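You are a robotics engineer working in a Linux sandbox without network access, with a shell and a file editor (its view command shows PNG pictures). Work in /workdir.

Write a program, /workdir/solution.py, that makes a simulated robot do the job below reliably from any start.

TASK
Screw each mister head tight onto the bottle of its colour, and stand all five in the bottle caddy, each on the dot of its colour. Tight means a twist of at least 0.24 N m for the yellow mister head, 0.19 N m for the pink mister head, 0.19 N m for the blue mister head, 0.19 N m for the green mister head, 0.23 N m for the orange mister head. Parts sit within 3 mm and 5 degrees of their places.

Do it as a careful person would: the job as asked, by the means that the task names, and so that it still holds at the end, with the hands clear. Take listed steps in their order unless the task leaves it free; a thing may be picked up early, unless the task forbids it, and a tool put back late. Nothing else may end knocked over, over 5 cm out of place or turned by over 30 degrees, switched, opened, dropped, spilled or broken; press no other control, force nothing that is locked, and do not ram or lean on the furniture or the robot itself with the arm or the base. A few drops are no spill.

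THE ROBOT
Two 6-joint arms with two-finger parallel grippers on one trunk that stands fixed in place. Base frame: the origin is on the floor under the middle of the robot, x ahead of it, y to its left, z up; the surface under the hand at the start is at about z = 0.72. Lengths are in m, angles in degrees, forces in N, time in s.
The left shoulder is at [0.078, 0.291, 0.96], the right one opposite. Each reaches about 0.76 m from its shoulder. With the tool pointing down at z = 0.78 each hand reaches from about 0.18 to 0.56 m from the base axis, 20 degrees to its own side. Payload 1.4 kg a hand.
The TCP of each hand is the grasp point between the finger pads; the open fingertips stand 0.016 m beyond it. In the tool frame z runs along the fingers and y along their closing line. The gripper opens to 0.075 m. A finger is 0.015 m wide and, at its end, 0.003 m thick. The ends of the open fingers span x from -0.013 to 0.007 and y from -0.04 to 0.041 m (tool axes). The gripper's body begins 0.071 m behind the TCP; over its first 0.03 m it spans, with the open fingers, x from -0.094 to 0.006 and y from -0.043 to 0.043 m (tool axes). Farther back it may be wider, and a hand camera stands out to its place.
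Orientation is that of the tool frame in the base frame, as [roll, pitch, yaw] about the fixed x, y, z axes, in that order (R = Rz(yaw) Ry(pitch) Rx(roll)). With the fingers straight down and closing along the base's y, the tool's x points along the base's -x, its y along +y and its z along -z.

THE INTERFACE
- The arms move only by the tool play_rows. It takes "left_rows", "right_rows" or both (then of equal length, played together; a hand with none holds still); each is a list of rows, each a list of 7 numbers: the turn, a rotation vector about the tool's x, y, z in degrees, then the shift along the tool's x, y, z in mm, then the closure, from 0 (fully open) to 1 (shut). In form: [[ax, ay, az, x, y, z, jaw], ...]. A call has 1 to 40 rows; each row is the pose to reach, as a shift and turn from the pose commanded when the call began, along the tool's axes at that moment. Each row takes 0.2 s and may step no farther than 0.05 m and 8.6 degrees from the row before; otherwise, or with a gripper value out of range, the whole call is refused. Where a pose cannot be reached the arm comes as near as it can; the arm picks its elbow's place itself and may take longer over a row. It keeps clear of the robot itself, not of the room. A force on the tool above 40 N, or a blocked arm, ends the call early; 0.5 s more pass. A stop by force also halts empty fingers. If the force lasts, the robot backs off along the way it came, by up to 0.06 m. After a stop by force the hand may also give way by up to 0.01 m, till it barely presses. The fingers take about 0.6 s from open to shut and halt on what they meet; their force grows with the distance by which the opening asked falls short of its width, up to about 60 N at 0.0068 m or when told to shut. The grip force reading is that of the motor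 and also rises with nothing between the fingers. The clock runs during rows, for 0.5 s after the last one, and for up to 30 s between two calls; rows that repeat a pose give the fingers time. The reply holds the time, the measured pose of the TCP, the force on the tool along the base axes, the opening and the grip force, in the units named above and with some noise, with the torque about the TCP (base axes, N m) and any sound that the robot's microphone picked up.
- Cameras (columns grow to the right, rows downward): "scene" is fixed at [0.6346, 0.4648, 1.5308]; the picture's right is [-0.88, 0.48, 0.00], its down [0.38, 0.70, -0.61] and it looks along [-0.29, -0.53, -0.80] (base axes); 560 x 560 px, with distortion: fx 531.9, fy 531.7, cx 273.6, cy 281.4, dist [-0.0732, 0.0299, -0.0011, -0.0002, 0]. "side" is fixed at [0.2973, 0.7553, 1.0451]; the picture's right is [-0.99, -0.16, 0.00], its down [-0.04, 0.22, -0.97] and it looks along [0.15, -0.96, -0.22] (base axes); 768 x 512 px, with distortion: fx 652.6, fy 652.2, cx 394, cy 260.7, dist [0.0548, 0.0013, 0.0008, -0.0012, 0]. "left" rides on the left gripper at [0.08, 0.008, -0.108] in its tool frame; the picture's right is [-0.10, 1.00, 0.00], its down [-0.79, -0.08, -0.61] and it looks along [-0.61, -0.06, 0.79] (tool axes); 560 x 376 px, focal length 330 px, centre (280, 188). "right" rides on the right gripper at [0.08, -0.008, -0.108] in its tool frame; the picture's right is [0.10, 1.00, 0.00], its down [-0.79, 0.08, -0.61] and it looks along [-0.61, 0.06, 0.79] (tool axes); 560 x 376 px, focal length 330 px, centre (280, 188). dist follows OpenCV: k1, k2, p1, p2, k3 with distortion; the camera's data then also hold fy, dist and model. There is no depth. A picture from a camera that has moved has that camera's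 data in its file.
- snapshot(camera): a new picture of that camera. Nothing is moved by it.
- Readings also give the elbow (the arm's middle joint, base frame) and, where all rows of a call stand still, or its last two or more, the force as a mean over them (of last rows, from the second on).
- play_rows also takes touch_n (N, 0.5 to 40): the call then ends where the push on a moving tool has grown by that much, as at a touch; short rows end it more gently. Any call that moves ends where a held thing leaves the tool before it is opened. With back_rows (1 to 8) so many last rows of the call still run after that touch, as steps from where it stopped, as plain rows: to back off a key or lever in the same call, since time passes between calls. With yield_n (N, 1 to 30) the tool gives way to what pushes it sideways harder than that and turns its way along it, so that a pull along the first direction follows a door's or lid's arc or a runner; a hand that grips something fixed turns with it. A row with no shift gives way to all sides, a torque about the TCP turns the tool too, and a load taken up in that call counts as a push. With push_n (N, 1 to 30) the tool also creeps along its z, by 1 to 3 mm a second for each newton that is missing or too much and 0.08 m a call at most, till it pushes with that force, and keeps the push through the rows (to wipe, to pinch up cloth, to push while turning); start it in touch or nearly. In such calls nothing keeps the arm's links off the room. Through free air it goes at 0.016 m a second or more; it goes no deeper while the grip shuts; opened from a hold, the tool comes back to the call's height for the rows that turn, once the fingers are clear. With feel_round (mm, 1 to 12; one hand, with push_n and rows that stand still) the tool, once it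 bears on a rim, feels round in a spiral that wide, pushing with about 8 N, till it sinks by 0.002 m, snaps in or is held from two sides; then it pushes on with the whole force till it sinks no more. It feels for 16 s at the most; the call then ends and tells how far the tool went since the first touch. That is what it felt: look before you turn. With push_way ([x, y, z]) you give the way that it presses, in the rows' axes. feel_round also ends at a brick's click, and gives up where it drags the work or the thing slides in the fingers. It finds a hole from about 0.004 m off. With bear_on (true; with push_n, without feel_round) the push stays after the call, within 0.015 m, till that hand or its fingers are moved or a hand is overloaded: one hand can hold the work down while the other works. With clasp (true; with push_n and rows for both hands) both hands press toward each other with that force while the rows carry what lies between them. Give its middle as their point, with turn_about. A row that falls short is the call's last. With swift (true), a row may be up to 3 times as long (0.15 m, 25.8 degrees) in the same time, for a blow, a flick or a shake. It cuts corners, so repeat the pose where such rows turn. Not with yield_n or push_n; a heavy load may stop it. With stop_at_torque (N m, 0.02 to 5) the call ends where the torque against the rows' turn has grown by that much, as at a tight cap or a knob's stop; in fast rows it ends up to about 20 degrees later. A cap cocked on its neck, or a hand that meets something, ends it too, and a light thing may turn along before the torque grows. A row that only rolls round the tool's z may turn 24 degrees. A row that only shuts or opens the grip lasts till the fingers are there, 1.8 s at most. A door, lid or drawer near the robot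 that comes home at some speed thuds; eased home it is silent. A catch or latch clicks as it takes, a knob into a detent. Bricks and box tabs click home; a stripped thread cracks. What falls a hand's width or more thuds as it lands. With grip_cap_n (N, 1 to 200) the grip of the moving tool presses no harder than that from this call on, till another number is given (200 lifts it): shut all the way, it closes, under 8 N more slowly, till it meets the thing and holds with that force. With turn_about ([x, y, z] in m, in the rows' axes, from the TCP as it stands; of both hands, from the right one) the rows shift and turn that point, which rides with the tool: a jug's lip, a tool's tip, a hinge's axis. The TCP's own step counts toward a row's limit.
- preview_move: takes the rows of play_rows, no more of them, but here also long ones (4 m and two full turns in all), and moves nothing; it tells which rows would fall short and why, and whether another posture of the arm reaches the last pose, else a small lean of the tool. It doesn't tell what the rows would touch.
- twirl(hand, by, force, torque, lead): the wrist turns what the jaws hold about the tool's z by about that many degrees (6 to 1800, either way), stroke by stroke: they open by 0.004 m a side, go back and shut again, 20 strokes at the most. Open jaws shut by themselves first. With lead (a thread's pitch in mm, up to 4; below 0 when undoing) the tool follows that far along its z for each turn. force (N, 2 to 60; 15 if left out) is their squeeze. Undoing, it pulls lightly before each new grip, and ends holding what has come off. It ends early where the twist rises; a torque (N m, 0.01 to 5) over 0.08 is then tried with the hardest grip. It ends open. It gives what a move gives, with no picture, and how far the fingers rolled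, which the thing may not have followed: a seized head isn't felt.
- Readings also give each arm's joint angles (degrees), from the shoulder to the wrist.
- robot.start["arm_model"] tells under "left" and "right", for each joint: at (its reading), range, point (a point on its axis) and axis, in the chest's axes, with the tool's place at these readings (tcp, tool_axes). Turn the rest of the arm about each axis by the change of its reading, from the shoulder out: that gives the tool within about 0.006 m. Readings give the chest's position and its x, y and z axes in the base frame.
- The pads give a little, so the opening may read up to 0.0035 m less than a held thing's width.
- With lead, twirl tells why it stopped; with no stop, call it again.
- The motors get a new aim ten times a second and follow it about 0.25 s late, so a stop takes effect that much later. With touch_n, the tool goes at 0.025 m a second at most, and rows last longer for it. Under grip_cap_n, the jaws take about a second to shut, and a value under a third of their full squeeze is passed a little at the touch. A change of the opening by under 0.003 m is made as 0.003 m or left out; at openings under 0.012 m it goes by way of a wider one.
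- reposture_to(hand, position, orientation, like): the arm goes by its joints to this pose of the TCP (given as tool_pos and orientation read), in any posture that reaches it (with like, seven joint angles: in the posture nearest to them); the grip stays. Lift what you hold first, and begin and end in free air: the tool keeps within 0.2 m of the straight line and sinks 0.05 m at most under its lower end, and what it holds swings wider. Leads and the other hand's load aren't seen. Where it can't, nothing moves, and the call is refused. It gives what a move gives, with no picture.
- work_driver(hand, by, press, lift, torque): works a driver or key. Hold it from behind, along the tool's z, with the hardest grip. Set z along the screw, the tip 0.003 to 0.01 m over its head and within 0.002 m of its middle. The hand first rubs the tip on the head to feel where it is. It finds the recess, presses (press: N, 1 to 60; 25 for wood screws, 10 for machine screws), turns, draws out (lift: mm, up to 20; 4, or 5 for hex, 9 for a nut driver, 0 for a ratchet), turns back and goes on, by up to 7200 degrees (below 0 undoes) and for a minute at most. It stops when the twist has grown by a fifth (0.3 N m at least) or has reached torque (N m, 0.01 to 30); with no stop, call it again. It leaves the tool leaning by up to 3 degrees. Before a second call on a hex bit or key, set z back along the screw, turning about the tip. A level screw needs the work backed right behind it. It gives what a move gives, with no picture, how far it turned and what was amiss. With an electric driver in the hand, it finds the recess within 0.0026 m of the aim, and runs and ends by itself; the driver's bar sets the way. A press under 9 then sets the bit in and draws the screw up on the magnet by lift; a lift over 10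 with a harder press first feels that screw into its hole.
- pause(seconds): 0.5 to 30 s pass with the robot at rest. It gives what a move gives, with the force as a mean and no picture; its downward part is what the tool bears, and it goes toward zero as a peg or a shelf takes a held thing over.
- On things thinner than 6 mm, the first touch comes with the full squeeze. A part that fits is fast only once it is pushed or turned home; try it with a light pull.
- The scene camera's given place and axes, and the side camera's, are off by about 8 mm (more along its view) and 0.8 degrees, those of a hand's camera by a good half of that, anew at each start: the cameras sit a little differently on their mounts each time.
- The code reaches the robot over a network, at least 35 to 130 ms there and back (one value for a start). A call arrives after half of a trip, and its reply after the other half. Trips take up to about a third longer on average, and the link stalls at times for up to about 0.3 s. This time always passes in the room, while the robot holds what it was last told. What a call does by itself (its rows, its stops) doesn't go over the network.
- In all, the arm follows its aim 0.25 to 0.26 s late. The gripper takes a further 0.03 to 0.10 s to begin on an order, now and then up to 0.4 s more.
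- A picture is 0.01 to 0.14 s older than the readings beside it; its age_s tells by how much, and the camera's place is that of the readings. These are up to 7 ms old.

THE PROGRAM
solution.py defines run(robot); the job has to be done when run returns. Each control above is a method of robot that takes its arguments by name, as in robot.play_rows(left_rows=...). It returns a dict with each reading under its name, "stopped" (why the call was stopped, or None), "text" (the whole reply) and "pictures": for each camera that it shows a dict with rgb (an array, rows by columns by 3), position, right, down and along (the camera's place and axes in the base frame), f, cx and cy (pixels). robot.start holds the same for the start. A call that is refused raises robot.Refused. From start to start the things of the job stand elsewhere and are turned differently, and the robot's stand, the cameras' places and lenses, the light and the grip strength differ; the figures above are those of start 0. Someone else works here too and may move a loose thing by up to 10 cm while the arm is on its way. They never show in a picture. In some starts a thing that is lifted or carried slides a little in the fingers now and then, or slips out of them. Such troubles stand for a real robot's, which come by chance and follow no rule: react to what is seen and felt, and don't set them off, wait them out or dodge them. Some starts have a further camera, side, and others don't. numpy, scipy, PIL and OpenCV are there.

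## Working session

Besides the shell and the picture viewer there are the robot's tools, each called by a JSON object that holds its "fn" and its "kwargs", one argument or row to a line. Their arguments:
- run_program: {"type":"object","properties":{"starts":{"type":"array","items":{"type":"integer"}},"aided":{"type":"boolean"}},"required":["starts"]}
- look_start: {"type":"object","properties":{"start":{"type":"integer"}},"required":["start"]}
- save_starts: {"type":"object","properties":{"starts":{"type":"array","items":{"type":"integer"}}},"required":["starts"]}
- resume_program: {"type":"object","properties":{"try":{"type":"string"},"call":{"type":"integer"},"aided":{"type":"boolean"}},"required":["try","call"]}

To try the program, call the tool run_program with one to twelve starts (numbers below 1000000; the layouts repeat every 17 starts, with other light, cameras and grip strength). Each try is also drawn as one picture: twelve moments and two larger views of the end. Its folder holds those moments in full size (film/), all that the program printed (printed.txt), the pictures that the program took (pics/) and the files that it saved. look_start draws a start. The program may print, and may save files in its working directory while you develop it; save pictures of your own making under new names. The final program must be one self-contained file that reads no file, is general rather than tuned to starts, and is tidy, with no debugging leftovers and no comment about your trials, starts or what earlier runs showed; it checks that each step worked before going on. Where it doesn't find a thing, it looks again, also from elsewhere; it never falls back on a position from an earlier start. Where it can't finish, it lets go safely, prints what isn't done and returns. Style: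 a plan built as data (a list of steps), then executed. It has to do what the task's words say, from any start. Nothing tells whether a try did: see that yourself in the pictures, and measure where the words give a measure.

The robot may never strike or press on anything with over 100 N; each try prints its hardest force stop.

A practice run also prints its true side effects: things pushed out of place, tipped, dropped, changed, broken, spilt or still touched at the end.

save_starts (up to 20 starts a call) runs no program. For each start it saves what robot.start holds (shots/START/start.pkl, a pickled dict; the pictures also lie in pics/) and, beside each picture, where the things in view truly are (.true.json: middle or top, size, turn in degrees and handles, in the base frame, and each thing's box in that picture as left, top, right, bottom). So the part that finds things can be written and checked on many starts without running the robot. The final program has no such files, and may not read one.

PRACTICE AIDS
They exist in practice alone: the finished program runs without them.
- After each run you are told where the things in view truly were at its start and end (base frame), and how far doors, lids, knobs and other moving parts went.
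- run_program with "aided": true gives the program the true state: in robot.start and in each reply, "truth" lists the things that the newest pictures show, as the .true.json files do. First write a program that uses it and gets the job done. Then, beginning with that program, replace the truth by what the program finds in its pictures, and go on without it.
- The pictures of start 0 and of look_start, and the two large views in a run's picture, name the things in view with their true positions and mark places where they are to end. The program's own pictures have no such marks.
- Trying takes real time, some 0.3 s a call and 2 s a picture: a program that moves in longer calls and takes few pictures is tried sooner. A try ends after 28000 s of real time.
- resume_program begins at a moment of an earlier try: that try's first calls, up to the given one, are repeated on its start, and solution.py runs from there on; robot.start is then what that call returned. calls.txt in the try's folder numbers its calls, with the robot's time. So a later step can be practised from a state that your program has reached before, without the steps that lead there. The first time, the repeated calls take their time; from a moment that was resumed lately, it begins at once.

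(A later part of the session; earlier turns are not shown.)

```bash
cd /workdir; cat src/g_job*
```

```text
# ---------------------------------------------------------------- the job

THREAD_PITCH = 0.004
STROKE = np.arange(140, -51, -10)    # headings of the right hand while it turns a head on the table
THREAD_HOLDS = 170                   # turn after which a bottle can be lifted by its head
TRIAL_LIFT = 0.03
ALL_YAWS = np.arange(-180, 180, 15)

# Where a mister is tightened: tilted so that the left hand holds it from the side and the right has a long stroke.
IN_AIR = make_pose([0.388, -0.054, 0.975], Rotation.from_rotvec([31, -35, 0], degrees=True)) @ shift(z=-0.037)
AIR_STROKE = np.arange(136, -65, -5)
SIDE_GRIP = shift(z=0.019) @ pointing(-94, 90)
SPARE_TORQUE = 0.25
ON_DOT = 0.0022


def spot_costs(world, thing, spots):
    """What it costs to screw a head on at each of these places."""
    ignore = [thing, world.things.get(("head", thing.colour))]
    tools = standing(spots.T)[:, None] @ shift(z=COLLAR_RESTING + SHROUD.height) @ pointing(STROKE[::3])
    swept = placed_balls(standing(spots.T), np.array([[0, 0, 0.005, 0.038], [0, 0, 0.12, 0.04]]))
    return world.right.strain(tools, SHROUD.opening, ignore).max(-1) + crowding(world.room_beside(swept, ignore))


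def work_spot(world, thing):
    """A free place on the table, no nearer to its edge than the things stood, in all turns."""
    spots = np.array(list(itertools.product(world.area[0][0] + np.arange(0, 0.2, 0.01), np.arange(-0.1, 0.12, 0.01))))
    return standing(spots[(spot_costs(world, thing, spots) + 0.3 * abs(spots[:, 1])).argmin()], ALL_YAWS)


def ready_to_turn(world, thing):
    """Whether the right hand holds the thing from straight above."""
    return thing.holder is world.right and tilt_of(world.right.grip @ DOWN) < 6


def survey(world, _):
    if not world.area:
        world.survey()


def find_parts(world, colour):
    for thing in sorted(world.lost, key=lambda thing: thing.kind != "caddy"):
        if thing.colour in (colour, None):
            world.locate(thing)


def bring_bottle(world, colour):
    """Stands the bottle, with its head if that is on already, where the right hand can turn the head."""
    thing = world.things.get(("mister", colour)) or world.the("bottle", colour)
    ready = world.seated(colour) if thing.kind == "bottle" else thing.tight or ready_to_turn(world, thing)
    if not thing.fallen and (ready or not thing.holder and spot_costs(world, thing, thing.xy[None])[0] < 0.5):
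        return
    carry = fetch(world, thing, lambda **options: plan_carry(world.arms, thing, work_spot(world, thing), **options))
    set_down(world, carry.arm, carry.goal)


def seat_head(world, colour):
    if ("mister", colour) in world.things or world.seated(colour):
        return
    bottle, head = world.the("bottle", colour), world.the("head", colour)

    def seat(yaw):
        return standing(bottle.xy, yaw, TABLE + COLLAR_RESTING)

    def regrasps(goal, grip):
        lost = (STROKE[0] + 5 - yaw_of(goal @ grip @ DOWN)) % 360
        return 0.25 * (lost > 25) + 0.4 * (lost % 180 > 25)

    def plan():
        for arms in ([world.right], world.arms):
            carry = plan_carry(arms, head, seat(STROKE[0] + ALL_YAWS), [SHROUD], regrasps, bottle)
            if carry.cost < AWKWARD:
                break
        return carry

    if head.fallen and plan().cost > AWKWARD:
        fetch(world, head, functools.partial(plan_carry, world.arms, head, None, TUBES))
        hand_over(world, head)
    carry = pick_up(world, head, plan)
    arm, yaw, head.fallen = carry.arm, yaw_of(carry.goal), False
    hover(arm, seat(yaw))
    line_up(world, arm, bottle, lambda: seat(yaw), [(0.085, 0.002), (0.015, 0.0018)])
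    lower(arm, shift(z=-0.001) @ seat(yaw))
    world.look(arm, arm.other, wanted=[bottle])
    if not world.seated(colour):
        raise Trouble(f"{head} does not sit on its bottle")


def stroke_plan(world, head):
    """The upright grip on a seated head that leaves the right hand the longest stroke."""
    grips, _ = grips_for(SHROUD, [0])
    grip = min(grips, key=lambda grip: (STROKE[0] + 8 - yaw_of(head.pose @ grip @ DOWN)) % 360)
    cost = world.right.strain(head.pose @ grip @ shift(z=[0, -BACK_OFF]), SHROUD.opening, [head]).max()
    return Carry(cost, world.right, SHROUD, grip, head.pose, 0, head.pose)


def bottle_hangs_on(world, mister, bottle):
    """Whether the left camera sees the bottle's band under the lifted head rather than down on the table."""
    tried, tool, evidence = [], world.right.pose(), 0
    while len(tried) < 4 and abs(evidence) < 0.3 and world.left.watch(
            mister.pose[:3, 3] + [0, 0, 0.03], tried, passing=[tool, shift(z=-TRIAL_LIFT) @ tool]):
        view = world.left.view()
        mask = view.open_for(mister, world.things.values())
        came, stayed = (match(view, bottle.shape, pose, bottle.colour, mask, 8)[0] or 0
                        for pose in (mister.pose, standing(mister.xy)))
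        print("   lift check", came, stayed)
        evidence += came - stayed
    return evidence > 0


def start_thread(world, colour):
    """Turns the head while pressing it down; the bottle stays behind by its friction on the table."""
    if ("mister", colour) in world.things:
        return
    bottle, head, arm = world.the("bottle", colour), world.the("head", colour), world.right
    turned = 0
    for _ in range(4):
        if head.holder and not (ready_to_turn(world, head) and yaw_of(arm.pose() @ DOWN) > STROKE[-1] + 30):
            let_go(head.holder, head.pose[2, 3])
        arm.other.park()
        grasp(world, head, lambda: stroke_plan(world, head))
        degrees = min(yaw_of(arm.pose() @ DOWN) - STROKE[-1], THREAD_HOLDS + 30 - turned)
        if degrees > 5:
            arm.follow(np.array([arm.pose()] * 3), push_n=10)
            arm.turn_about(standing(head.xy), -degrees, push_n=10)
            turned += degrees
        if turned >= THREAD_HOLDS:
            break
    mister = Thing("mister", colour, mister_shape(colour, COLLAR_STARTED), head.pose @ shift(z=-COLLAR_STARTED))
    world.exchange([bottle, arm.release()], [mister])
    arm.hold(mister, MISTER_TOP)
    arm.line(shift(z=TRIAL_LIFT) @ arm.pose(), stride=0.008)
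    if not bottle_hangs_on(world, mister, bottle):
        bottle.pose, head.pose = standing(mister.xy), mister.pose @ shift(z=COLLAR_STARTED)
        world.exchange([arm.release()], [bottle, head])
        arm.hold(head, SHROUD)
        lower(arm, standing(bottle.xy, yaw_of(head.pose), TABLE + COLLAR_RESTING))
        raise Trouble(f"the thread of {head} has not caught")


def twist_felt(world, mister):
    """The lesser of the torques about the mister's axis that the two hands feel."""
    axis = mister.pose[:3, 2]
    return min(axis @ world.right.reading("moment"), -axis @ world.left.reading("moment"))


def tighten(world, colour):
    """The left hand holds the bottle in the air while the right turns the head, until both feel the twist."""
    mister, left, right = world.the("mister", colour), world.left, world.right
    if mister.tight:
        return
    pick_up(world, mister, lambda: plan_carry([right], mister, mister.pose[None], pitches=[0]))
    left.park()
    left.open()
    for stroke in range(4):
        flip = yaw_of(right.grip @ DOWN)
        tools = IN_AIR @ turn(Z, AIR_STROKE - flip) @ right.grip
        tools = tools[right.margin(right.joints(tools)) > 3]
        if len(tools) < 10:
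            raise Trouble(f"{mister} sits askew in the hand")
        if stroke == 0:
            right.travel(tools[0])
            left.travel(IN_AIR @ SIDE_GRIP @ shift(z=-0.07))
        else:
            back = yaw_of(inv(mister.pose) @ tools[0] @ inv(right.grip)) % 360
            right.turn_about(mister.pose, back)
            right.line(tools[0])
        if mister not in world.look(left, right):
            raise Trouble(f"{mister} is not seen in the hand")
        goal = mister.pose @ turn(Z, -yaw_of(inv(IN_AIR) @ mister.pose)) @ SIDE_GRIP
        left.line(goal, stride=0.012)
        left.settle(goal)
        left.shut(60)
        if abs(left.opening - 0.054) > 0.006:
            raise Trouble(f"the left hand missed {mister}")
        degrees = 5 * (len(tools) - 1) - 15
        print("   from", int((before := mister.pose)[2, 3] * 1000))
        stopped = right.turn_about(mister.pose, -degrees, -THREAD_PITCH * degrees / 360, stop_at_torque=0.35)
        print("   stroke", -yaw_of(inv(before) @ mister.pose) % 360, twist_felt(world, mister))
        for _ in range(16 if stopped else 0):
            right.turn_about(mister.pose, -3, hold=2)
            print("   proof", mister.pose[:3, 2] @ right.reading("moment"), mister.pose[:3, 2] @ left.reading("moment"))
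            mister.tight = twist_felt(world, mister) > TIGHT[colour] + SPARE_TORQUE
            if mister.tight or right.margin(right.joints()) < 1:
                break
        if mister.tight:
            mister.shape = mister_shape(colour, COLLAR_TIGHT)
            mister.pose = mister.pose @ shift(z=COLLAR_STARTED - COLLAR_TIGHT)
            right.hold(mister, MISTER_TOP)
        left.open()
        left.line(left.pose() @ shift(z=-0.07))
        if mister.tight:
            return left.park()
    raise Trouble(f"{mister} does not come tight")


def dot(world, colour, yaw=0.0):
    middle = apply(world.the("caddy").pose, np.array([[*world.cells[colour], 0]]))[0]
    return standing(middle, yaw, TABLE + CADDY_FLOOR)


def off_dot(world, mister):
    return norm(mister.xy - dot(world, mister.colour)[:2, 3])


def stand_in_caddy(world, colour):
    mister, caddy = world.the("mister", colour), world.the("caddy")
    if mister.support:
        return
    others = np.array([dot(world, other)[:2, 3] for other in TIGHT if other != colour])

    def in_the_way(goal, _):
        return crowding(norm((goal @ shift(x=0.045))[..., None, :2, 3] - others, axis=-1).min(-1) - 0.04)

    def plan(**options):
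        return plan_carry(world.arms, mister, dot(world, colour, ALL_YAWS), dislike=in_the_way, **options)

    if mister.holder and plan().cost > 0.6:
        regrasp(world, mister, plan, work_spot(world, mister))
    carry = pick_up(world, mister, plan)
    arm, yaw = carry.arm, yaw_of(carry.goal)
    hover(arm, carry.goal)
    line_up(world, arm, caddy, lambda: dot(world, colour, yaw), [(0.045, 0.002), (0.0012, 0.0014)])
    let_go(arm, TABLE + CADDY_FLOOR)
    if not world.look(arm, arm.other, wanted=[mister, caddy]) >= {mister, caddy}:
        world.search(mister, caddy)
    print("   off dot", off_dot(world, mister))
    if off_dot(world, mister) > ON_DOT:
        raise Trouble(f"{mister} stands {1000 * off_dot(world, mister):.1f} mm off its dot")
    mister.support, mister.berth = caddy, inv(caddy.pose) @ mister.pose


def inspect(world, _):
    """Looks at each mister in the caddy once more, since the hands have worked next to it."""
    caddy, unchecked = world.the("caddy"), {thing for thing in world.things.values() if thing.support}
    for arm in world.viewpoints(caddy.pose[:3, 3] + [0, 0, 0.05], [caddy, *unchecked]):
        seen = world.look(arm, wanted=[caddy, *unchecked])
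        unchecked -= {mister for mister in seen & unchecked
                      if caddy in seen and off_dot(world, mister) < ON_DOT + 0.0004}
        if not unchecked:
            return
    for mister in unchecked:
        mister.support = None
    raise Trouble(", ".join(f"{mister} is not seen on its dot" for mister in unchecked))


def clear_hands(world, _):
    for arm in world.arms:
        arm.park()


Step = namedtuple("Step", "action colour")
PLAN = [Step(survey, None),
        *(Step(action, colour) for colour in TIGHT
          for action in (find_parts, bring_bottle, seat_head, start_thread, tighten, stand_in_caddy)),
        Step(inspect, None),
        Step(clear_hands, None)]
ATTEMPTS = 5


def get_clear(arm):
    """After a trouble: an empty hand opens and backs off, and a low load is lifted straight up."""
    if not arm.load:
        if arm.jaw == 1:
            arm.open(np.clip(arm.opening + 0.02, SHROUD.opening, OPEN))
        if arm.clearance(arm.joints()) < 0.008:
            arm.line(arm.pose() @ shift(z=-BACK_OFF), stride=0.01)
    elif arm.clearance(arm.joints()) < 0.004 and tilt_of(arm.load.pose) < 15:
        floor = TABLE + (COLLAR_RESTING if arm.load.kind == "head" else CADDY_FLOOR)
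        arm.line(shift(z=max(0, floor + LIFT[arm.load.kind] - arm.load.pose[2, 3])) @ arm.pose(), stride=0.01)


def put_away(world, arm):
    """Frees a hand: a head goes back to where it came from, anything else to a free place on the table."""
    thing = arm.load
    with contextlib.suppress(Trouble):
        hover(arm, thing.taken_from if thing.kind == "head" else plan_carry([arm], thing, work_spot(world, thing)).goal)
    with contextlib.suppress(Trouble):
        lowest = placed_balls(thing.pose, thing.shape.balls) @ [0, 0, 1, -1]
        arm.line(shift(z=TABLE - lowest.min()) @ arm.pose(), stride=0.008, touch_n=6)
    with contextlib.suppress(Trouble):
        if arm.load:
            let_go(arm, thing.pose[2, 3])


def execute(world, plan):
    """Does the steps in turn. After a trouble it begins again, and each step skips what is done already.

    A colour, or another step, that keeps failing is left out.
    """
    troubles, index = Counter(), 0
    while index < len(plan) and troubles[survey] < ATTEMPTS:
        action, colour = plan[index]
        index += 1
        try:
            if troubles[colour or action] < ATTEMPTS:
                action(world, colour)
        except Trouble as trouble:
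            print(f"{action.__name__.replace('_', ' ')}: {trouble}")
            troubles[colour or action] += 1
            index = 0
            for arm in sorted(world.arms, key=lambda arm: bool(arm.load)):
                with contextlib.suppress(Trouble):
                    get_clear(arm)
                if arm.load and troubles[colour or action] == ATTEMPTS:
                    put_away(world, arm)


def undone(world):
    for colour in TIGHT:
        mister = world.things.get(("mister", colour))
        if not (mister and mister.tight):
            yield f"the {colour} head is not screwed tight onto its bottle"
        if not (mister and mister.support):
            yield f"the {colour} mister does not stand on its dot"


def run(robot):
    world = World(robot)
    for cost_limit in (TOO_COSTLY, 3 * TOO_COSTLY):    # what is left over is tried again, in tighter spots too
        if any(undone(world)):
            world.cost_limit = cost_limit
            execute(world, PLAN)
    for task in undone(world):
        print(f"Not done: {task}.")
```

```bash
cd /workdir; cat src/f_carry* src/e_world*
```

```text
# ---------------------------------------------------------------- picking and placing

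# The height on a thing's axis that the fingers aim at and how far short of it they stay, their opening before,
# the squeeze, the width they should find, and the headings and pitches of the tool that leave them room.
Grasp = namedtuple("Grasp", "height short opening force width headings pitches")
NECK = Grasp(0.08, 0, 0.06, 40, 0.031, range(0, 360, 20), range(-80, 121, 10))
BODY = Grasp(0.04, 0, OPEN, 40, 0.056, range(0, 360, 20), range(-110, -39, 10))
SHROUD = Grasp(0.0405, 0, 0.042, 60, 0.018, (0, 180), range(-90, 121, 10))
COLLAR = Grasp(0.004, 0.008, 0.04, 60, 0.03, range(95, 266, 10), range(-115, -44, 10))
COLLAR_REVERSED = COLLAR._replace(headings=(60, 75, 90, -60, -75, -90), pitches=(85, 95, 105))
TUBES = [Grasp(height, 0.008, 0.018, 25, 0.0035, range(0, 360, 20), [*range(-165, -74, 15), *range(75, 181, 15)])
         for height in (-0.03, -0.053)]

# The first grasp is that for an upright thing; the others are for one that has fallen.
GRASPS = {"bottle": [NECK, BODY], "head": [SHROUD, COLLAR, COLLAR_REVERSED]}
GRASPS["mister"] = [how._replace(height=COLLAR_TIGHT + how.height) for how in GRASPS["head"]] + [BODY]
MISTER_TOP = GRASPS["mister"][0]
LIFT = {"bottle": 0.045, "head": 0.09, "mister": 0.045}
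LYING_TILT = {"bottle": 87, "head": 99, "mister": 103}
FROM_ABOVE = (0, 10, 20, 30, 40, 50, -15)
MEETING_SPACE = ([0.3, -0.1, 0.94], [0.45, 0.1, 1.02])
BACK_OFF = 0.055
GUARD = 18    # N of push that end a move toward a thing

Carry = namedtuple("Carry", "cost arm how grip source twist goal")


def grips_for(how, pitches):
    """Poses of the tool in the thing's frame, and a small cost for each."""
    heading, pitch = (a.ravel() for a in np.meshgrid(how.headings, pitches))
    return shift(z=how.height) @ pointing(heading, pitch) @ shift(z=-how.short), 0.005 * abs(pitch)


def visit_costs(arm, thing, poses, how, grips, twists=(0,), onto=None):
    """What it costs to lift the thing from each pose, or to set it down there: [pose, grip, twist]."""
    shares, ignore = np.array([0.3, 0.65, 1]), [thing, onto]
    raised = shift(z=LIFT[thing.kind] * shares) @ poses[:, None, None] @ turn(Z, np.outer(twists, shares))
    carried = arm.strain(raised[:, None] @ grips[:, None, None], how.width, ignore).max(-1)
    backed_off = (poses[:, None] @ grips)[:, :, None] @ shift(z=[0, -BACK_OFF / 2, -BACK_OFF])
    empty = arm.strain(backed_off, how.opening, ignore).max(-1)
    nozzle = thing.shape.balls[thing.shape.balls[:, 0] > 0.022]
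    swing = crowding(arm.world.room_beside(placed_balls(raised, nozzle), ignore)).max(-1) * (not thing.fallen)
    return carried + empty[..., None] + swing[:, None] + 0.002 * np.abs(twists)


def plan_carry(arms, thing, goals, grasps=None, dislike=None, onto=None, sources=None, source_costs=0.0,
               pitches=FROM_ABOVE):
    """The best arm and grip to take the thing from one of the sources to one of the goals, if there are any.

    Without sources it starts from where it is, and in the grip it is in if it is held.
    The shutting fingers may spin a head a little in its stand, and it may be twisted as it is lifted.
    dislike(goal, grip) adds to the cost; the goals may be `onto` another thing.
    """
    held, in_stand = sources is None and thing.holder, thing.kind == "head" and not (thing.holder or thing.fallen)
    twists, spins = ((0, 25, -25, 50, -50), (0, 15, -15)) if in_stand else ((0,), (0,))
    if sources is None:
        sources, source_costs = thing.pose @ turn(Z, spins), 0.02 * np.abs(spins)
    grasps = grasps or GRASPS[thing.kind][:None if thing.fallen else 1]
    carries = []
    for arm, how in itertools.product([held] if held else arms, grasps):
        if arm.load not in (None, thing) or held and how is not arm.how:
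            continue
        if held:
            grips, picks = arm.grip[None], np.zeros((1, 1, 1))
        else:
            grips, costs = grips_for(how, how.pitches if thing.fallen else pitches)
            steepest = np.argsort((sources[0] @ grips)[:, 2, 2])[:140]
            grips, costs = grips[steepest], costs[steepest, None] + np.reshape(source_costs, (-1, 1, 1))
            picks = visit_costs(arm, thing, sources, how, grips, twists) + costs
        best = np.argsort(picks.min((0, 2)))[:60 if thing.fallen else 16]
        picks, grips = picks[:, best], grips[best]
        places = np.zeros((1, len(grips)))
        if goals is not None:
            places = visit_costs(arm, thing, goals, how, grips, onto=onto)[..., 0]
            places += dislike(goals[:, None], grips) if dislike else 0
        totals = picks.min((0, 2)) + places.min(0)
        k = totals.argmin()
        source, twist = np.unravel_index(picks[:, k].argmin(), (len(picks), picks.shape[2]))
        carries.append(Carry(totals[k], arm, how, grips[k], sources[source], twists[twist],
                             None if goals is None else goals[places[:, k].argmin()]))
    return min(carries, key=lambda carry: carry.cost, default=Carry(math.inf, *[None] * 6))


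def has_moved(thing, before):
    change = norm(thing.pose - before, axis=0)
    return change[3] > 0.012 or change[Z if thing.kind == "bottle" else X] > math.radians(15)


def shut_on(arm, how, goal):
    """Moves the open hand in and shuts it; tells whether it found the right width, else backs off again."""
    arm.line(goal @ shift(z=-0.04), goal, stride=0.01, touch_n=GUARD)
    arm.settle(goal)
    arm.shut(how.force)
    if abs(arm.opening - how.width) < min(0.004, how.width / 2):
        return True
    arm.open(max(how.opening, min(OPEN, arm.opening + 0.01)))
    arm.line(goal @ shift(z=-BACK_OFF))
    return False


def grasp(world, thing, plan):
    """Looks at the thing from close by and shuts a hand on it; plan() gives the carry, which is returned."""
    just_found = False
    for _ in range(5):
        carry, before = plan(), thing.pose
        if carry.cost > world.cost_limit:
            raise Trouble(f"no way to carry {thing} was found")
        if thing.holder:
            return carry
        arm, how, spin = carry.arm, carry.how, inv(before) @ carry.source
        arm.other.park()
        arm.travel(carry.source @ carry.grip @ shift(z=-BACK_OFF))
        arm.open(how.opening)
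        seen, just_found = thing in world.look(arm, wanted=[thing]) or just_found, False
        if not seen:
            world.search(thing)
            just_found = True
        elif not has_moved(thing, before) and shut_on(arm, how, thing.pose @ spin @ carry.grip):
            thing.pose = thing.taken_from = thing.pose @ spin
            arm.hold(thing, how)
            return carry
    raise Trouble(f"{thing} could not be grasped")


def pick_up(world, thing, plan):
    """Grasps and lifts the thing, unless it is held already."""
    held = thing.holder
    carry = grasp(world, thing, plan)
    if not held:
        lifted = shift(z=LIFT[thing.kind]) @ thing.pose @ turn(Z, carry.twist)
        carry.arm.line(lifted @ carry.arm.grip, stride=0.012)
    return carry


def hover(arm, goal):
    arm.other.park()
    arm.travel(shift(z=LIFT[arm.load.kind]) @ goal @ arm.grip)


def lower(arm, goal):
    """Sets the load down on the goal, which is just below it."""
    arm.line(shift(z=0.003) @ goal @ arm.grip, stride=0.01)
    arm.settle(shift(z=0.003) @ goal @ arm.grip)
    arm.line(shift(z=-0.0005) @ goal @ arm.grip, stride=0.002)


def let_go(arm, height):
    """Opens the hand and backs away from a load that lies, or else stands at this height."""
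    thing = arm.release()
    if not thing.fallen:
        thing.pose = standing(thing.xy, yaw_of(thing.pose), height)
    arm.open(arm.how.opening)
    arm.line(arm.pose() @ shift(z=-BACK_OFF), stride=0.012)


def set_down(world, arm, goal):
    """Puts the load on the table and sees that it stays there."""
    thing = arm.load
    hover(arm, goal)
    world.look(arm)
    lower(arm, goal)
    let_go(arm, TABLE)
    if thing not in world.look(arm, wanted=[thing]):
        world.search(thing)


def regrasp(world, thing, plan, rests):
    """Puts the held thing down at one of the rests if plan() finds it easier to carry it on from there."""
    arm = thing.holder
    costs = visit_costs(arm, thing, rests, arm.how, arm.grip[None]).ravel()
    easiest = np.argsort(costs)[:120]
    carry = plan(sources=rests[easiest], source_costs=costs[easiest])
    if carry.cost < plan().cost:
        set_down(world, arm, carry.source)


def lying_poses(world, thing):
    """Poses in which the thing would lie free on the table, in no order."""
    roll = np.degrees(np.arctan2(thing.pose[2, 1], -thing.pose[2, 0]))
    rolls = roll + np.arange(0, 360, 45) if thing.kind == "bottle" else [90, -90]
    flat = turn(Y, LYING_TILT[thing.kind]) @ turn(Z, rolls)
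    points = apply(flat, np.vstack([part.points for part in thing.shape.parts]))
    flat = shift(*-points.mean(1).T[:2], -points[..., 2].min(1)) @ flat
    spots = np.array(np.meshgrid(*np.linspace(world.area[0] + [0.025, 0], world.area[1], 8).T)).reshape(2, -1, 1, 1)
    poses = (standing(spots, ALL_YAWS[::2, None]) @ flat).reshape(-1, 4, 4)
    free = world.room_beside(placed_balls(poses, thing.shape.balls), [thing]) > 0.008
    return world.dice.permutation(poses[free])


def fetch(world, thing, plan):
    """Picks the thing up for the carry that plan() gives; if it has fallen awkwardly, by way of a better place."""
    if thing.fallen and (cost := plan().cost) > AWKWARD:
        rests = lying_poses(world, thing)
        lay_down = functools.partial(plan_carry, world.arms, thing, rests[:60])
        if lay_down().cost < cost:
            pick_up(world, thing, lay_down)
            regrasp(world, thing, plan, rests)
    return pick_up(world, thing, plan)


def meeting(world, giver, taker):
    """A pose in the air for the head in one hand, and a grip from above on its shroud for the other."""
    poses = shift(*world.dice.uniform(*MEETING_SPACE, (4000, 3)).T)
    poses[:, :3, :3] = Rotation.from_quat(world.dice.normal(size=(4000, 4))).as_matrix()
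    poses, grips = (a.reshape(-1, 4, 4) for a in np.broadcast_arrays(poses[:, None], grips_for(SHROUD, [0])[0]))
    gives, takes = (tools[:, None] @ shift(z=[0, -BACK_OFF]) for tools in (poses @ giver.grip, poses @ grips))
    cost = giver.strain(gives, giver.how.opening, []).max(1) + taker.strain(takes, SHROUD.opening, []).max(1)
    best = np.argsort(cost)[:80]
    for k in best:
        gap = taker.apart(taker.balls(taker.joints(takes[k]), SHROUD.opening), giver.joints(gives[k, 0]), False)
        cost[k] += crowding((gap.min() - 0.01) / 2)
    for k in best[np.argsort(cost[best])][:20]:
        if cost[k] < TOO_COSTLY and giver.way_to(gives[k, 0], 60):
            return poses[k], grips[k]
    raise Trouble(f"no place to hand {giver.load} over was found")


def hand_over(world, head):
    """The free hand takes the head by its shroud from the one that holds it by its tube."""
    giver, taker = head.holder, head.holder.other
    taker.park()
    taker.open(SHROUD.opening)
    pose, grip = meeting(world, giver, taker)
    giver.travel(pose @ giver.grip)
    taker.travel(pose @ grip @ shift(z=-BACK_OFF))
    if head not in world.look(giver, taker) or not shut_on(taker, SHROUD, head.pose @ grip):
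        raise Trouble(f"{head} could not be handed over")
    taker.hold(giver.release(), SHROUD)
    giver.open(giver.how.opening)
    giver.line(giver.pose() @ shift(z=-BACK_OFF), stride=0.012)


def line_up(world, arm, support, goal, stages):
    """Lowers the load toward goal(), a pose on the support, correcting it by both cameras.

    Each stage gives a height over the goal and how far off the load may be there.
    """
    thing, before = arm.load, support.pose
    tried = [(arm.pose() @ arm.mount)[:3, 2]]

    def tool(height):
        return shift(z=height) @ goal() @ arm.grip

    def watch():
        passing = [tool(height) for height in np.linspace(0, stages[0][0], 3)] + [tool(0) @ shift(z=-BACK_OFF)]
        arm.other.watch(goal()[:3, 3] + [0, 0, 0.04], tried, [support], passing)

    watch()
    for height, tolerance in stages:
        if abs(arm.pose() - tool(height))[2, 3] > 0.008:
            arm.line(tool(height + 0.004), stride=0.01)
        for _ in range(6):
            arm.settle(tool(height), 0.6 * tolerance)
            seen = world.look(arm, arm.other, wanted=[support])
            if has_moved(support, before):
                raise Trouble(f"{support} has been moved")
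            error = step_between(thing.pose, shift(z=height) @ goal())
            if not seen >= {thing, support}:
                watch()
            elif norm(error[:2]) < tolerance and abs(error[2]) < 0.002 and norm(error[3:5]) < 2:
                break
        else:
            raise Trouble(f"{thing} could not be lined up with {support}") if support in seen else world.lose(support)


# ---------------------------------------------------------------- knowing where things are

# Tool poses (x, y, z, heading, pitch, roll) that cover the table and turn every joint far enough to calibrate it.
SCAN = {"left": [(0.27, 0.34, 0.98, -110, -10, 5), (0.35, 0.21, 0.98, -65, 5, 15), (0.32, -0.01, 1.03, -135, -25, 30),
                 (0.40, -0.05, 0.97, -85, 30, -10), (0.30, -0.04, 1.00, 50, -10, -5),
                 (0.38, 0.05, 0.99, 50, -25, -25), (0.43, 0.18, 0.95, 90, 10, -5), (0.36, 0.18, 0.98, 0, 15, 0)],
        "right": [(0.28, -0.19, 0.96, -30, -15, 15), (0.38, -0.14, 0.95, -10, 35, -30), (0.31, 0.03, 0.96, 5, 10, 30),
                  (0.44, -0.09, 0.95, 50, 5, -15), (0.39, 0.00, 0.99, 110, 5, -15), (0.45, -0.07, 0.96, 120, 5, -10),
                  (0.30, -0.18, 0.96, 100, -25, -30)]}
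SCAN_OFFSETS = ((0, 0, 0), (0.05, 0, -0.01), (-0.04, 0, 0.02))
UNEXPLORED = [0.55, 0, 0.79, 0.4, 0.6, 0.08, 0.01]


class World:
    """The robot, its latest readings and what is known of the things on the table."""

    def __init__(self, robot):
        self.robot, self.reply = robot, robot.start
        self.left, self.right = Arm(self, "left"), Arm(self, "right")
        self.arms, self.fixed_blocks = (self.left, self.right), TRUNK
        self.things, self.cells, self.area = {}, {}, []    # area: the corners of where the things were set out
        self.lost = [Thing(kind, colour, shape(colour), standing(WORK_AREA.mean(0)), slack) for colour in TIGHT
                     for kind, shape, slack in (("bottle", bottle_shape, ON_TABLE), ("head", head_shape, PERCHED))]
        self.scan_offsets, self.dice = itertools.cycle(SCAN_OFFSETS), np.random.default_rng(0)
        self.cost_limit = TOO_COSTLY

    def the(self, kind, colour=None):
        if (kind, colour) not in self.things:
            raise Trouble(f"the {kind} has not been found")
        return self.things[kind, colour]

    def add(self, thing):
        self.things[thing.key] = thing
        self.lost = [other for other in self.lost if other is not thing]
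        return thing

    def exchange(self, old, new):
        self.things = {thing.key: thing for thing in [*self.things.values(), *new] if thing not in old}

    def lose(self, thing, why="is not where it was"):
        """Forgets where the thing is, and returns the trouble to raise for that."""
        self.lost.append(self.things.pop(thing.key))
        thing.support = None
        return Trouble(f"{thing} {why}")

    def seated(self, colour):
        """Whether the head of that colour sits on its bottle's neck."""
        offset = (inv(self.the("bottle", colour).pose) @ self.the("head", colour).pose)[:3, 3]
        return norm(offset[:2]) < 0.011 and abs(offset[2] - COLLAR_TIGHT) < 0.009

    def call(self, control, **arguments):
        """Runs a control, keeps its readings and returns why it was stopped, or None."""
        try:
            self.reply = getattr(self.robot, control)(**arguments)
        except self.robot.Refused as refusal:
            raise Trouble(f"a move was refused: {refusal}") from refusal
        for arm in filter(lambda arm: arm.load, self.arms):
            arm.load.pose = arm.pose() @ inv(arm.grip)
            if arm.opening < arm.how.width / 2:
                raise self.lose(arm.release(), f"slipped out of the {arm.name} hand")
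        return self.reply["stopped"]

    def room_beside(self, balls, ignore=()):
        """The least gap between sets of balls (..., n, 4) and the things that stand still."""
        centres = balls[..., :3]
        distance = block_distance(self.fixed_blocks, centres)
        for thing in self.things.values():
            if thing not in ignore and not thing.holder:
                local = apply(inv(thing.pose), centres)
                near = norm(local, axis=-1) < 0.24
                distance[near] = np.minimum(distance[near], block_distance(thing.shape.blocks, local[near]))
        return (distance - balls[..., 3]).min(-1, initial=1)

    def room_for(self, balls, ignore=()):
        """The same with the table, which counts as rising where unknown things may stand: behind and beside."""
        x, y, z, radius = np.moveaxis(balls, -1, 0)
        known = np.array([*(self.area or WORK_AREA), *(thing.xy for thing in self.things.values() if not thing.holder)])
        beyond = np.maximum(x - known[:, 0].max(), np.maximum(y - known[:, 1].max(), known[:, 1].min() - y))
        height = z - radius - TABLE - np.clip(beyond - 0.06, 0, 0.13)
        return np.minimum(height.min(-1, initial=1), self.room_beside(balls, ignore))

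    @contextlib.contextmanager
    def keeping_out_of(self, block):
        self.fixed_blocks = np.vstack([TRUNK, block])
        try:
            yield
        finally:
            self.fixed_blocks = TRUNK

    def free_arms(self):
        return [arm for arm in self.arms if not arm.load]

    def scan(self):
        """Pictures of the whole table by the free hands, each time from slightly other places."""
        views, offset = [], next(self.scan_offsets)
        with self.keeping_out_of(UNEXPLORED):
            for arm in self.free_arms():
                arm.other.park()
                arm.open()
                for *position, heading, pitch, roll in SCAN[arm.name]:
                    pose = shift(*np.add(position, offset)) @ pointing(heading, pitch) @ turn(X, -roll)
                    if arm.margin(arm.joints(pose)) > 3 and arm.way_to(pose):
                        arm.travel(pose)
                        views.append(arm.view())
                if arm.white is None:
                    arm.white = white_point([view.rgb for view in views if view.arm is arm])
        return views

    def survey(self):
        """Finds the things as they were set out, and calibrates both arms and their cameras."""
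        views = []
        for _ in SCAN_OFFSETS:
            views += self.scan()
            self.discover(views)
            seen = fit(views, list(self.things.values()), (60, 24, 8), calibrate=True)
            for thing in set(self.things.values()) - seen:
                self.lose(thing)
            self.lost = [thing for thing in self.lost if thing.kind != "caddy"]
            if not self.lost and ("caddy", None) in self.things:
                break
        places = [thing.xy for thing in (self.the("caddy"), *self.things.values())]
        self.area = [np.min(places, 0) - 0.005, np.max(places, 0)]
        posts = np.array([thing.xy for thing in self.things.values() if thing.kind == "head"])
        if len(posts):
            self.add(Thing("stand", None, stand_shape(posts - posts.mean(0)), standing(posts.mean(0))))

    def discover(self, views):
        """Adds each missing thing, upright, where most of the views agree on it."""
        if ("caddy", None) not in self.things:
            score, pose, self.cells = max((caddy_candidate(view) for view in views), key=lambda c: c[0])
            if score > MATCHED:
                self.add(Thing("caddy", None, caddy_shape(self.cells), pose))
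        for thing in self.lost:
            found = [c for c in (best_candidate([view], thing) for view in views) if c[0] > MATCHED]
            if found:
                scores, poses = (np.array(column) for column in zip(*found))
                agree = norm(poses[:, None, :2, 3] - poses[:, :2, 3], axis=2) < 0.04
                agree &= abs(wrap(yaw_of(poses)[:, None] - yaw_of(poses))) < 12
                thing.pose = poses[(agree @ (scores - 0.45) + 0.1 * scores).argmax()]
                self.add(thing)

    def look(self, *arms, wanted=()):
        """Takes a picture with each arm and returns the things seen in them.

        Those that are wanted or held are brought up to date, others only where they have been moved.
        """
        views, things = [arm.view() for arm in arms], list(self.things.values())
        before = {thing: thing.pose for thing in things}
        seen = fit(views, things, (28, 8))
        missed = [thing for thing in things if thing not in seen and thing.colour
                  and not (thing.holder or thing.support or thing.fallen)
                  and (thing in wanted or thing.kind != "head" and any(self.in_plain_view(v, thing) for v in views))]
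        if [thing for thing in missed if self.find_again(views, thing)]:
            seen |= fit(views, things, (14, 6), least_edges=45)
        displaced = {thing for thing in seen if norm(thing.xy - before[thing][:2, 3]) > 0.015}
        updated = {thing for thing in seen if thing.holder or thing in wanted or thing in displaced}
        for thing in things:
            if thing not in updated and thing.support not in updated:
                thing.pose = before[thing]
        for thing in displaced & set(wanted):
            if thing.kind == "head" and not (thing.holder or thing.fallen):
                self.follow_stand(thing, before[thing])
        for arm in self.arms:
            if arm.load in seen:
                arm.grip = inv(arm.load.pose) @ arm.pose()
        return seen

    def follow_stand(self, head, old_pose):
        """A head found upright away from its post has gone there with the stand and the heads still in it."""
        stand = self.the("stand")

        def on_post(pose):
            return block_distance(stand.shape.blocks, (inv(stand.pose) @ pose)[:3, 3]) < 0

        if on_post(old_pose) and not on_post(head.pose):
            others = [thing for thing in self.things.values()
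                      if thing.kind == "head" and not thing.holder and on_post(thing.pose)]
            for thing in [stand, *others]:
                thing.pose = shift(*head.xy - old_pose[:2, 3]) @ thing.pose

    def in_plain_view(self, view, thing):
        mask = view.open_for(thing, self.things.values())
        return match(view, thing.shape, thing.pose, thing.colour, mask, 0)[0] is not None

    @staticmethod
    def find_again(views, thing):
        """Searches the views for a thing that stands elsewhere, and moves it there if it is found."""
        score, pose = best_candidate(views, thing, near=thing.xy)
        if score > 0.62:
            thing.pose = pose
        return score > 0.62

    def viewpoints(self, point, ignore=()):
        """Takes the free hands to four views of the point, one after the other, and yields the arm each time."""
        tried, arms = [], sorted(self.free_arms(), key=lambda arm: -arm.side * point[1])
        for arm in (arm for arm in arms for _ in range(4 // len(arms))):
            arm.other.park()
            arm.open()
            if arm.watch(point, tried, ignore):
                yield arm

    def search(self, thing, *along):
        """Looks for a thing, and others along with it, from several sides."""
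        for arm in self.viewpoints(thing.pose[:3, 3] + [0, 0, 0.03], [thing]):
            if self.look(arm, wanted=[thing, *along]) >= {thing, *along}:
                return
        raise self.lose(thing)

    def locate(self, thing):
        """Finds a lost thing anywhere on the table, however it lies."""
        for arm in self.arms:
            arm.park()
        views, others = self.scan(), list(self.things.values())
        if thing.kind == "caddy":
            group = [thing, *(other for other in others if other.support)]
            if thing in fit(views, group, (130, 60, 24, 8), hiding=set(others) - set(group)):
                return self.add(thing)
        for spot in colour_spots(views, thing, others) if thing.colour else ():
            with self.keeping_out_of([*spot, 0.07, 0.07, 0.04, 0.07]):
                views = [arm.view() for arm in self.viewpoints(spot)]
            for closer in colour_spots(views, Thing(*thing.key, thing.shape, shift(*spot)), others)[:1]:
                score, pose = recognise(views, thing, closer, others)
                print("   recognise", thing, score, pose[:3, 3], tilt_of(pose))
                astray = norm(pose[:2, 3] - np.clip(pose[:2, 3], *self.area)) > 0.1    # among other people's things
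                if score > (0.7 if astray else 0.55):
                    thing.pose, thing.slack, thing.fallen = pose, PERCHED, tilt_of(pose) > 12
                    return self.add(thing)
        raise Trouble(f"{thing} was not found")
```

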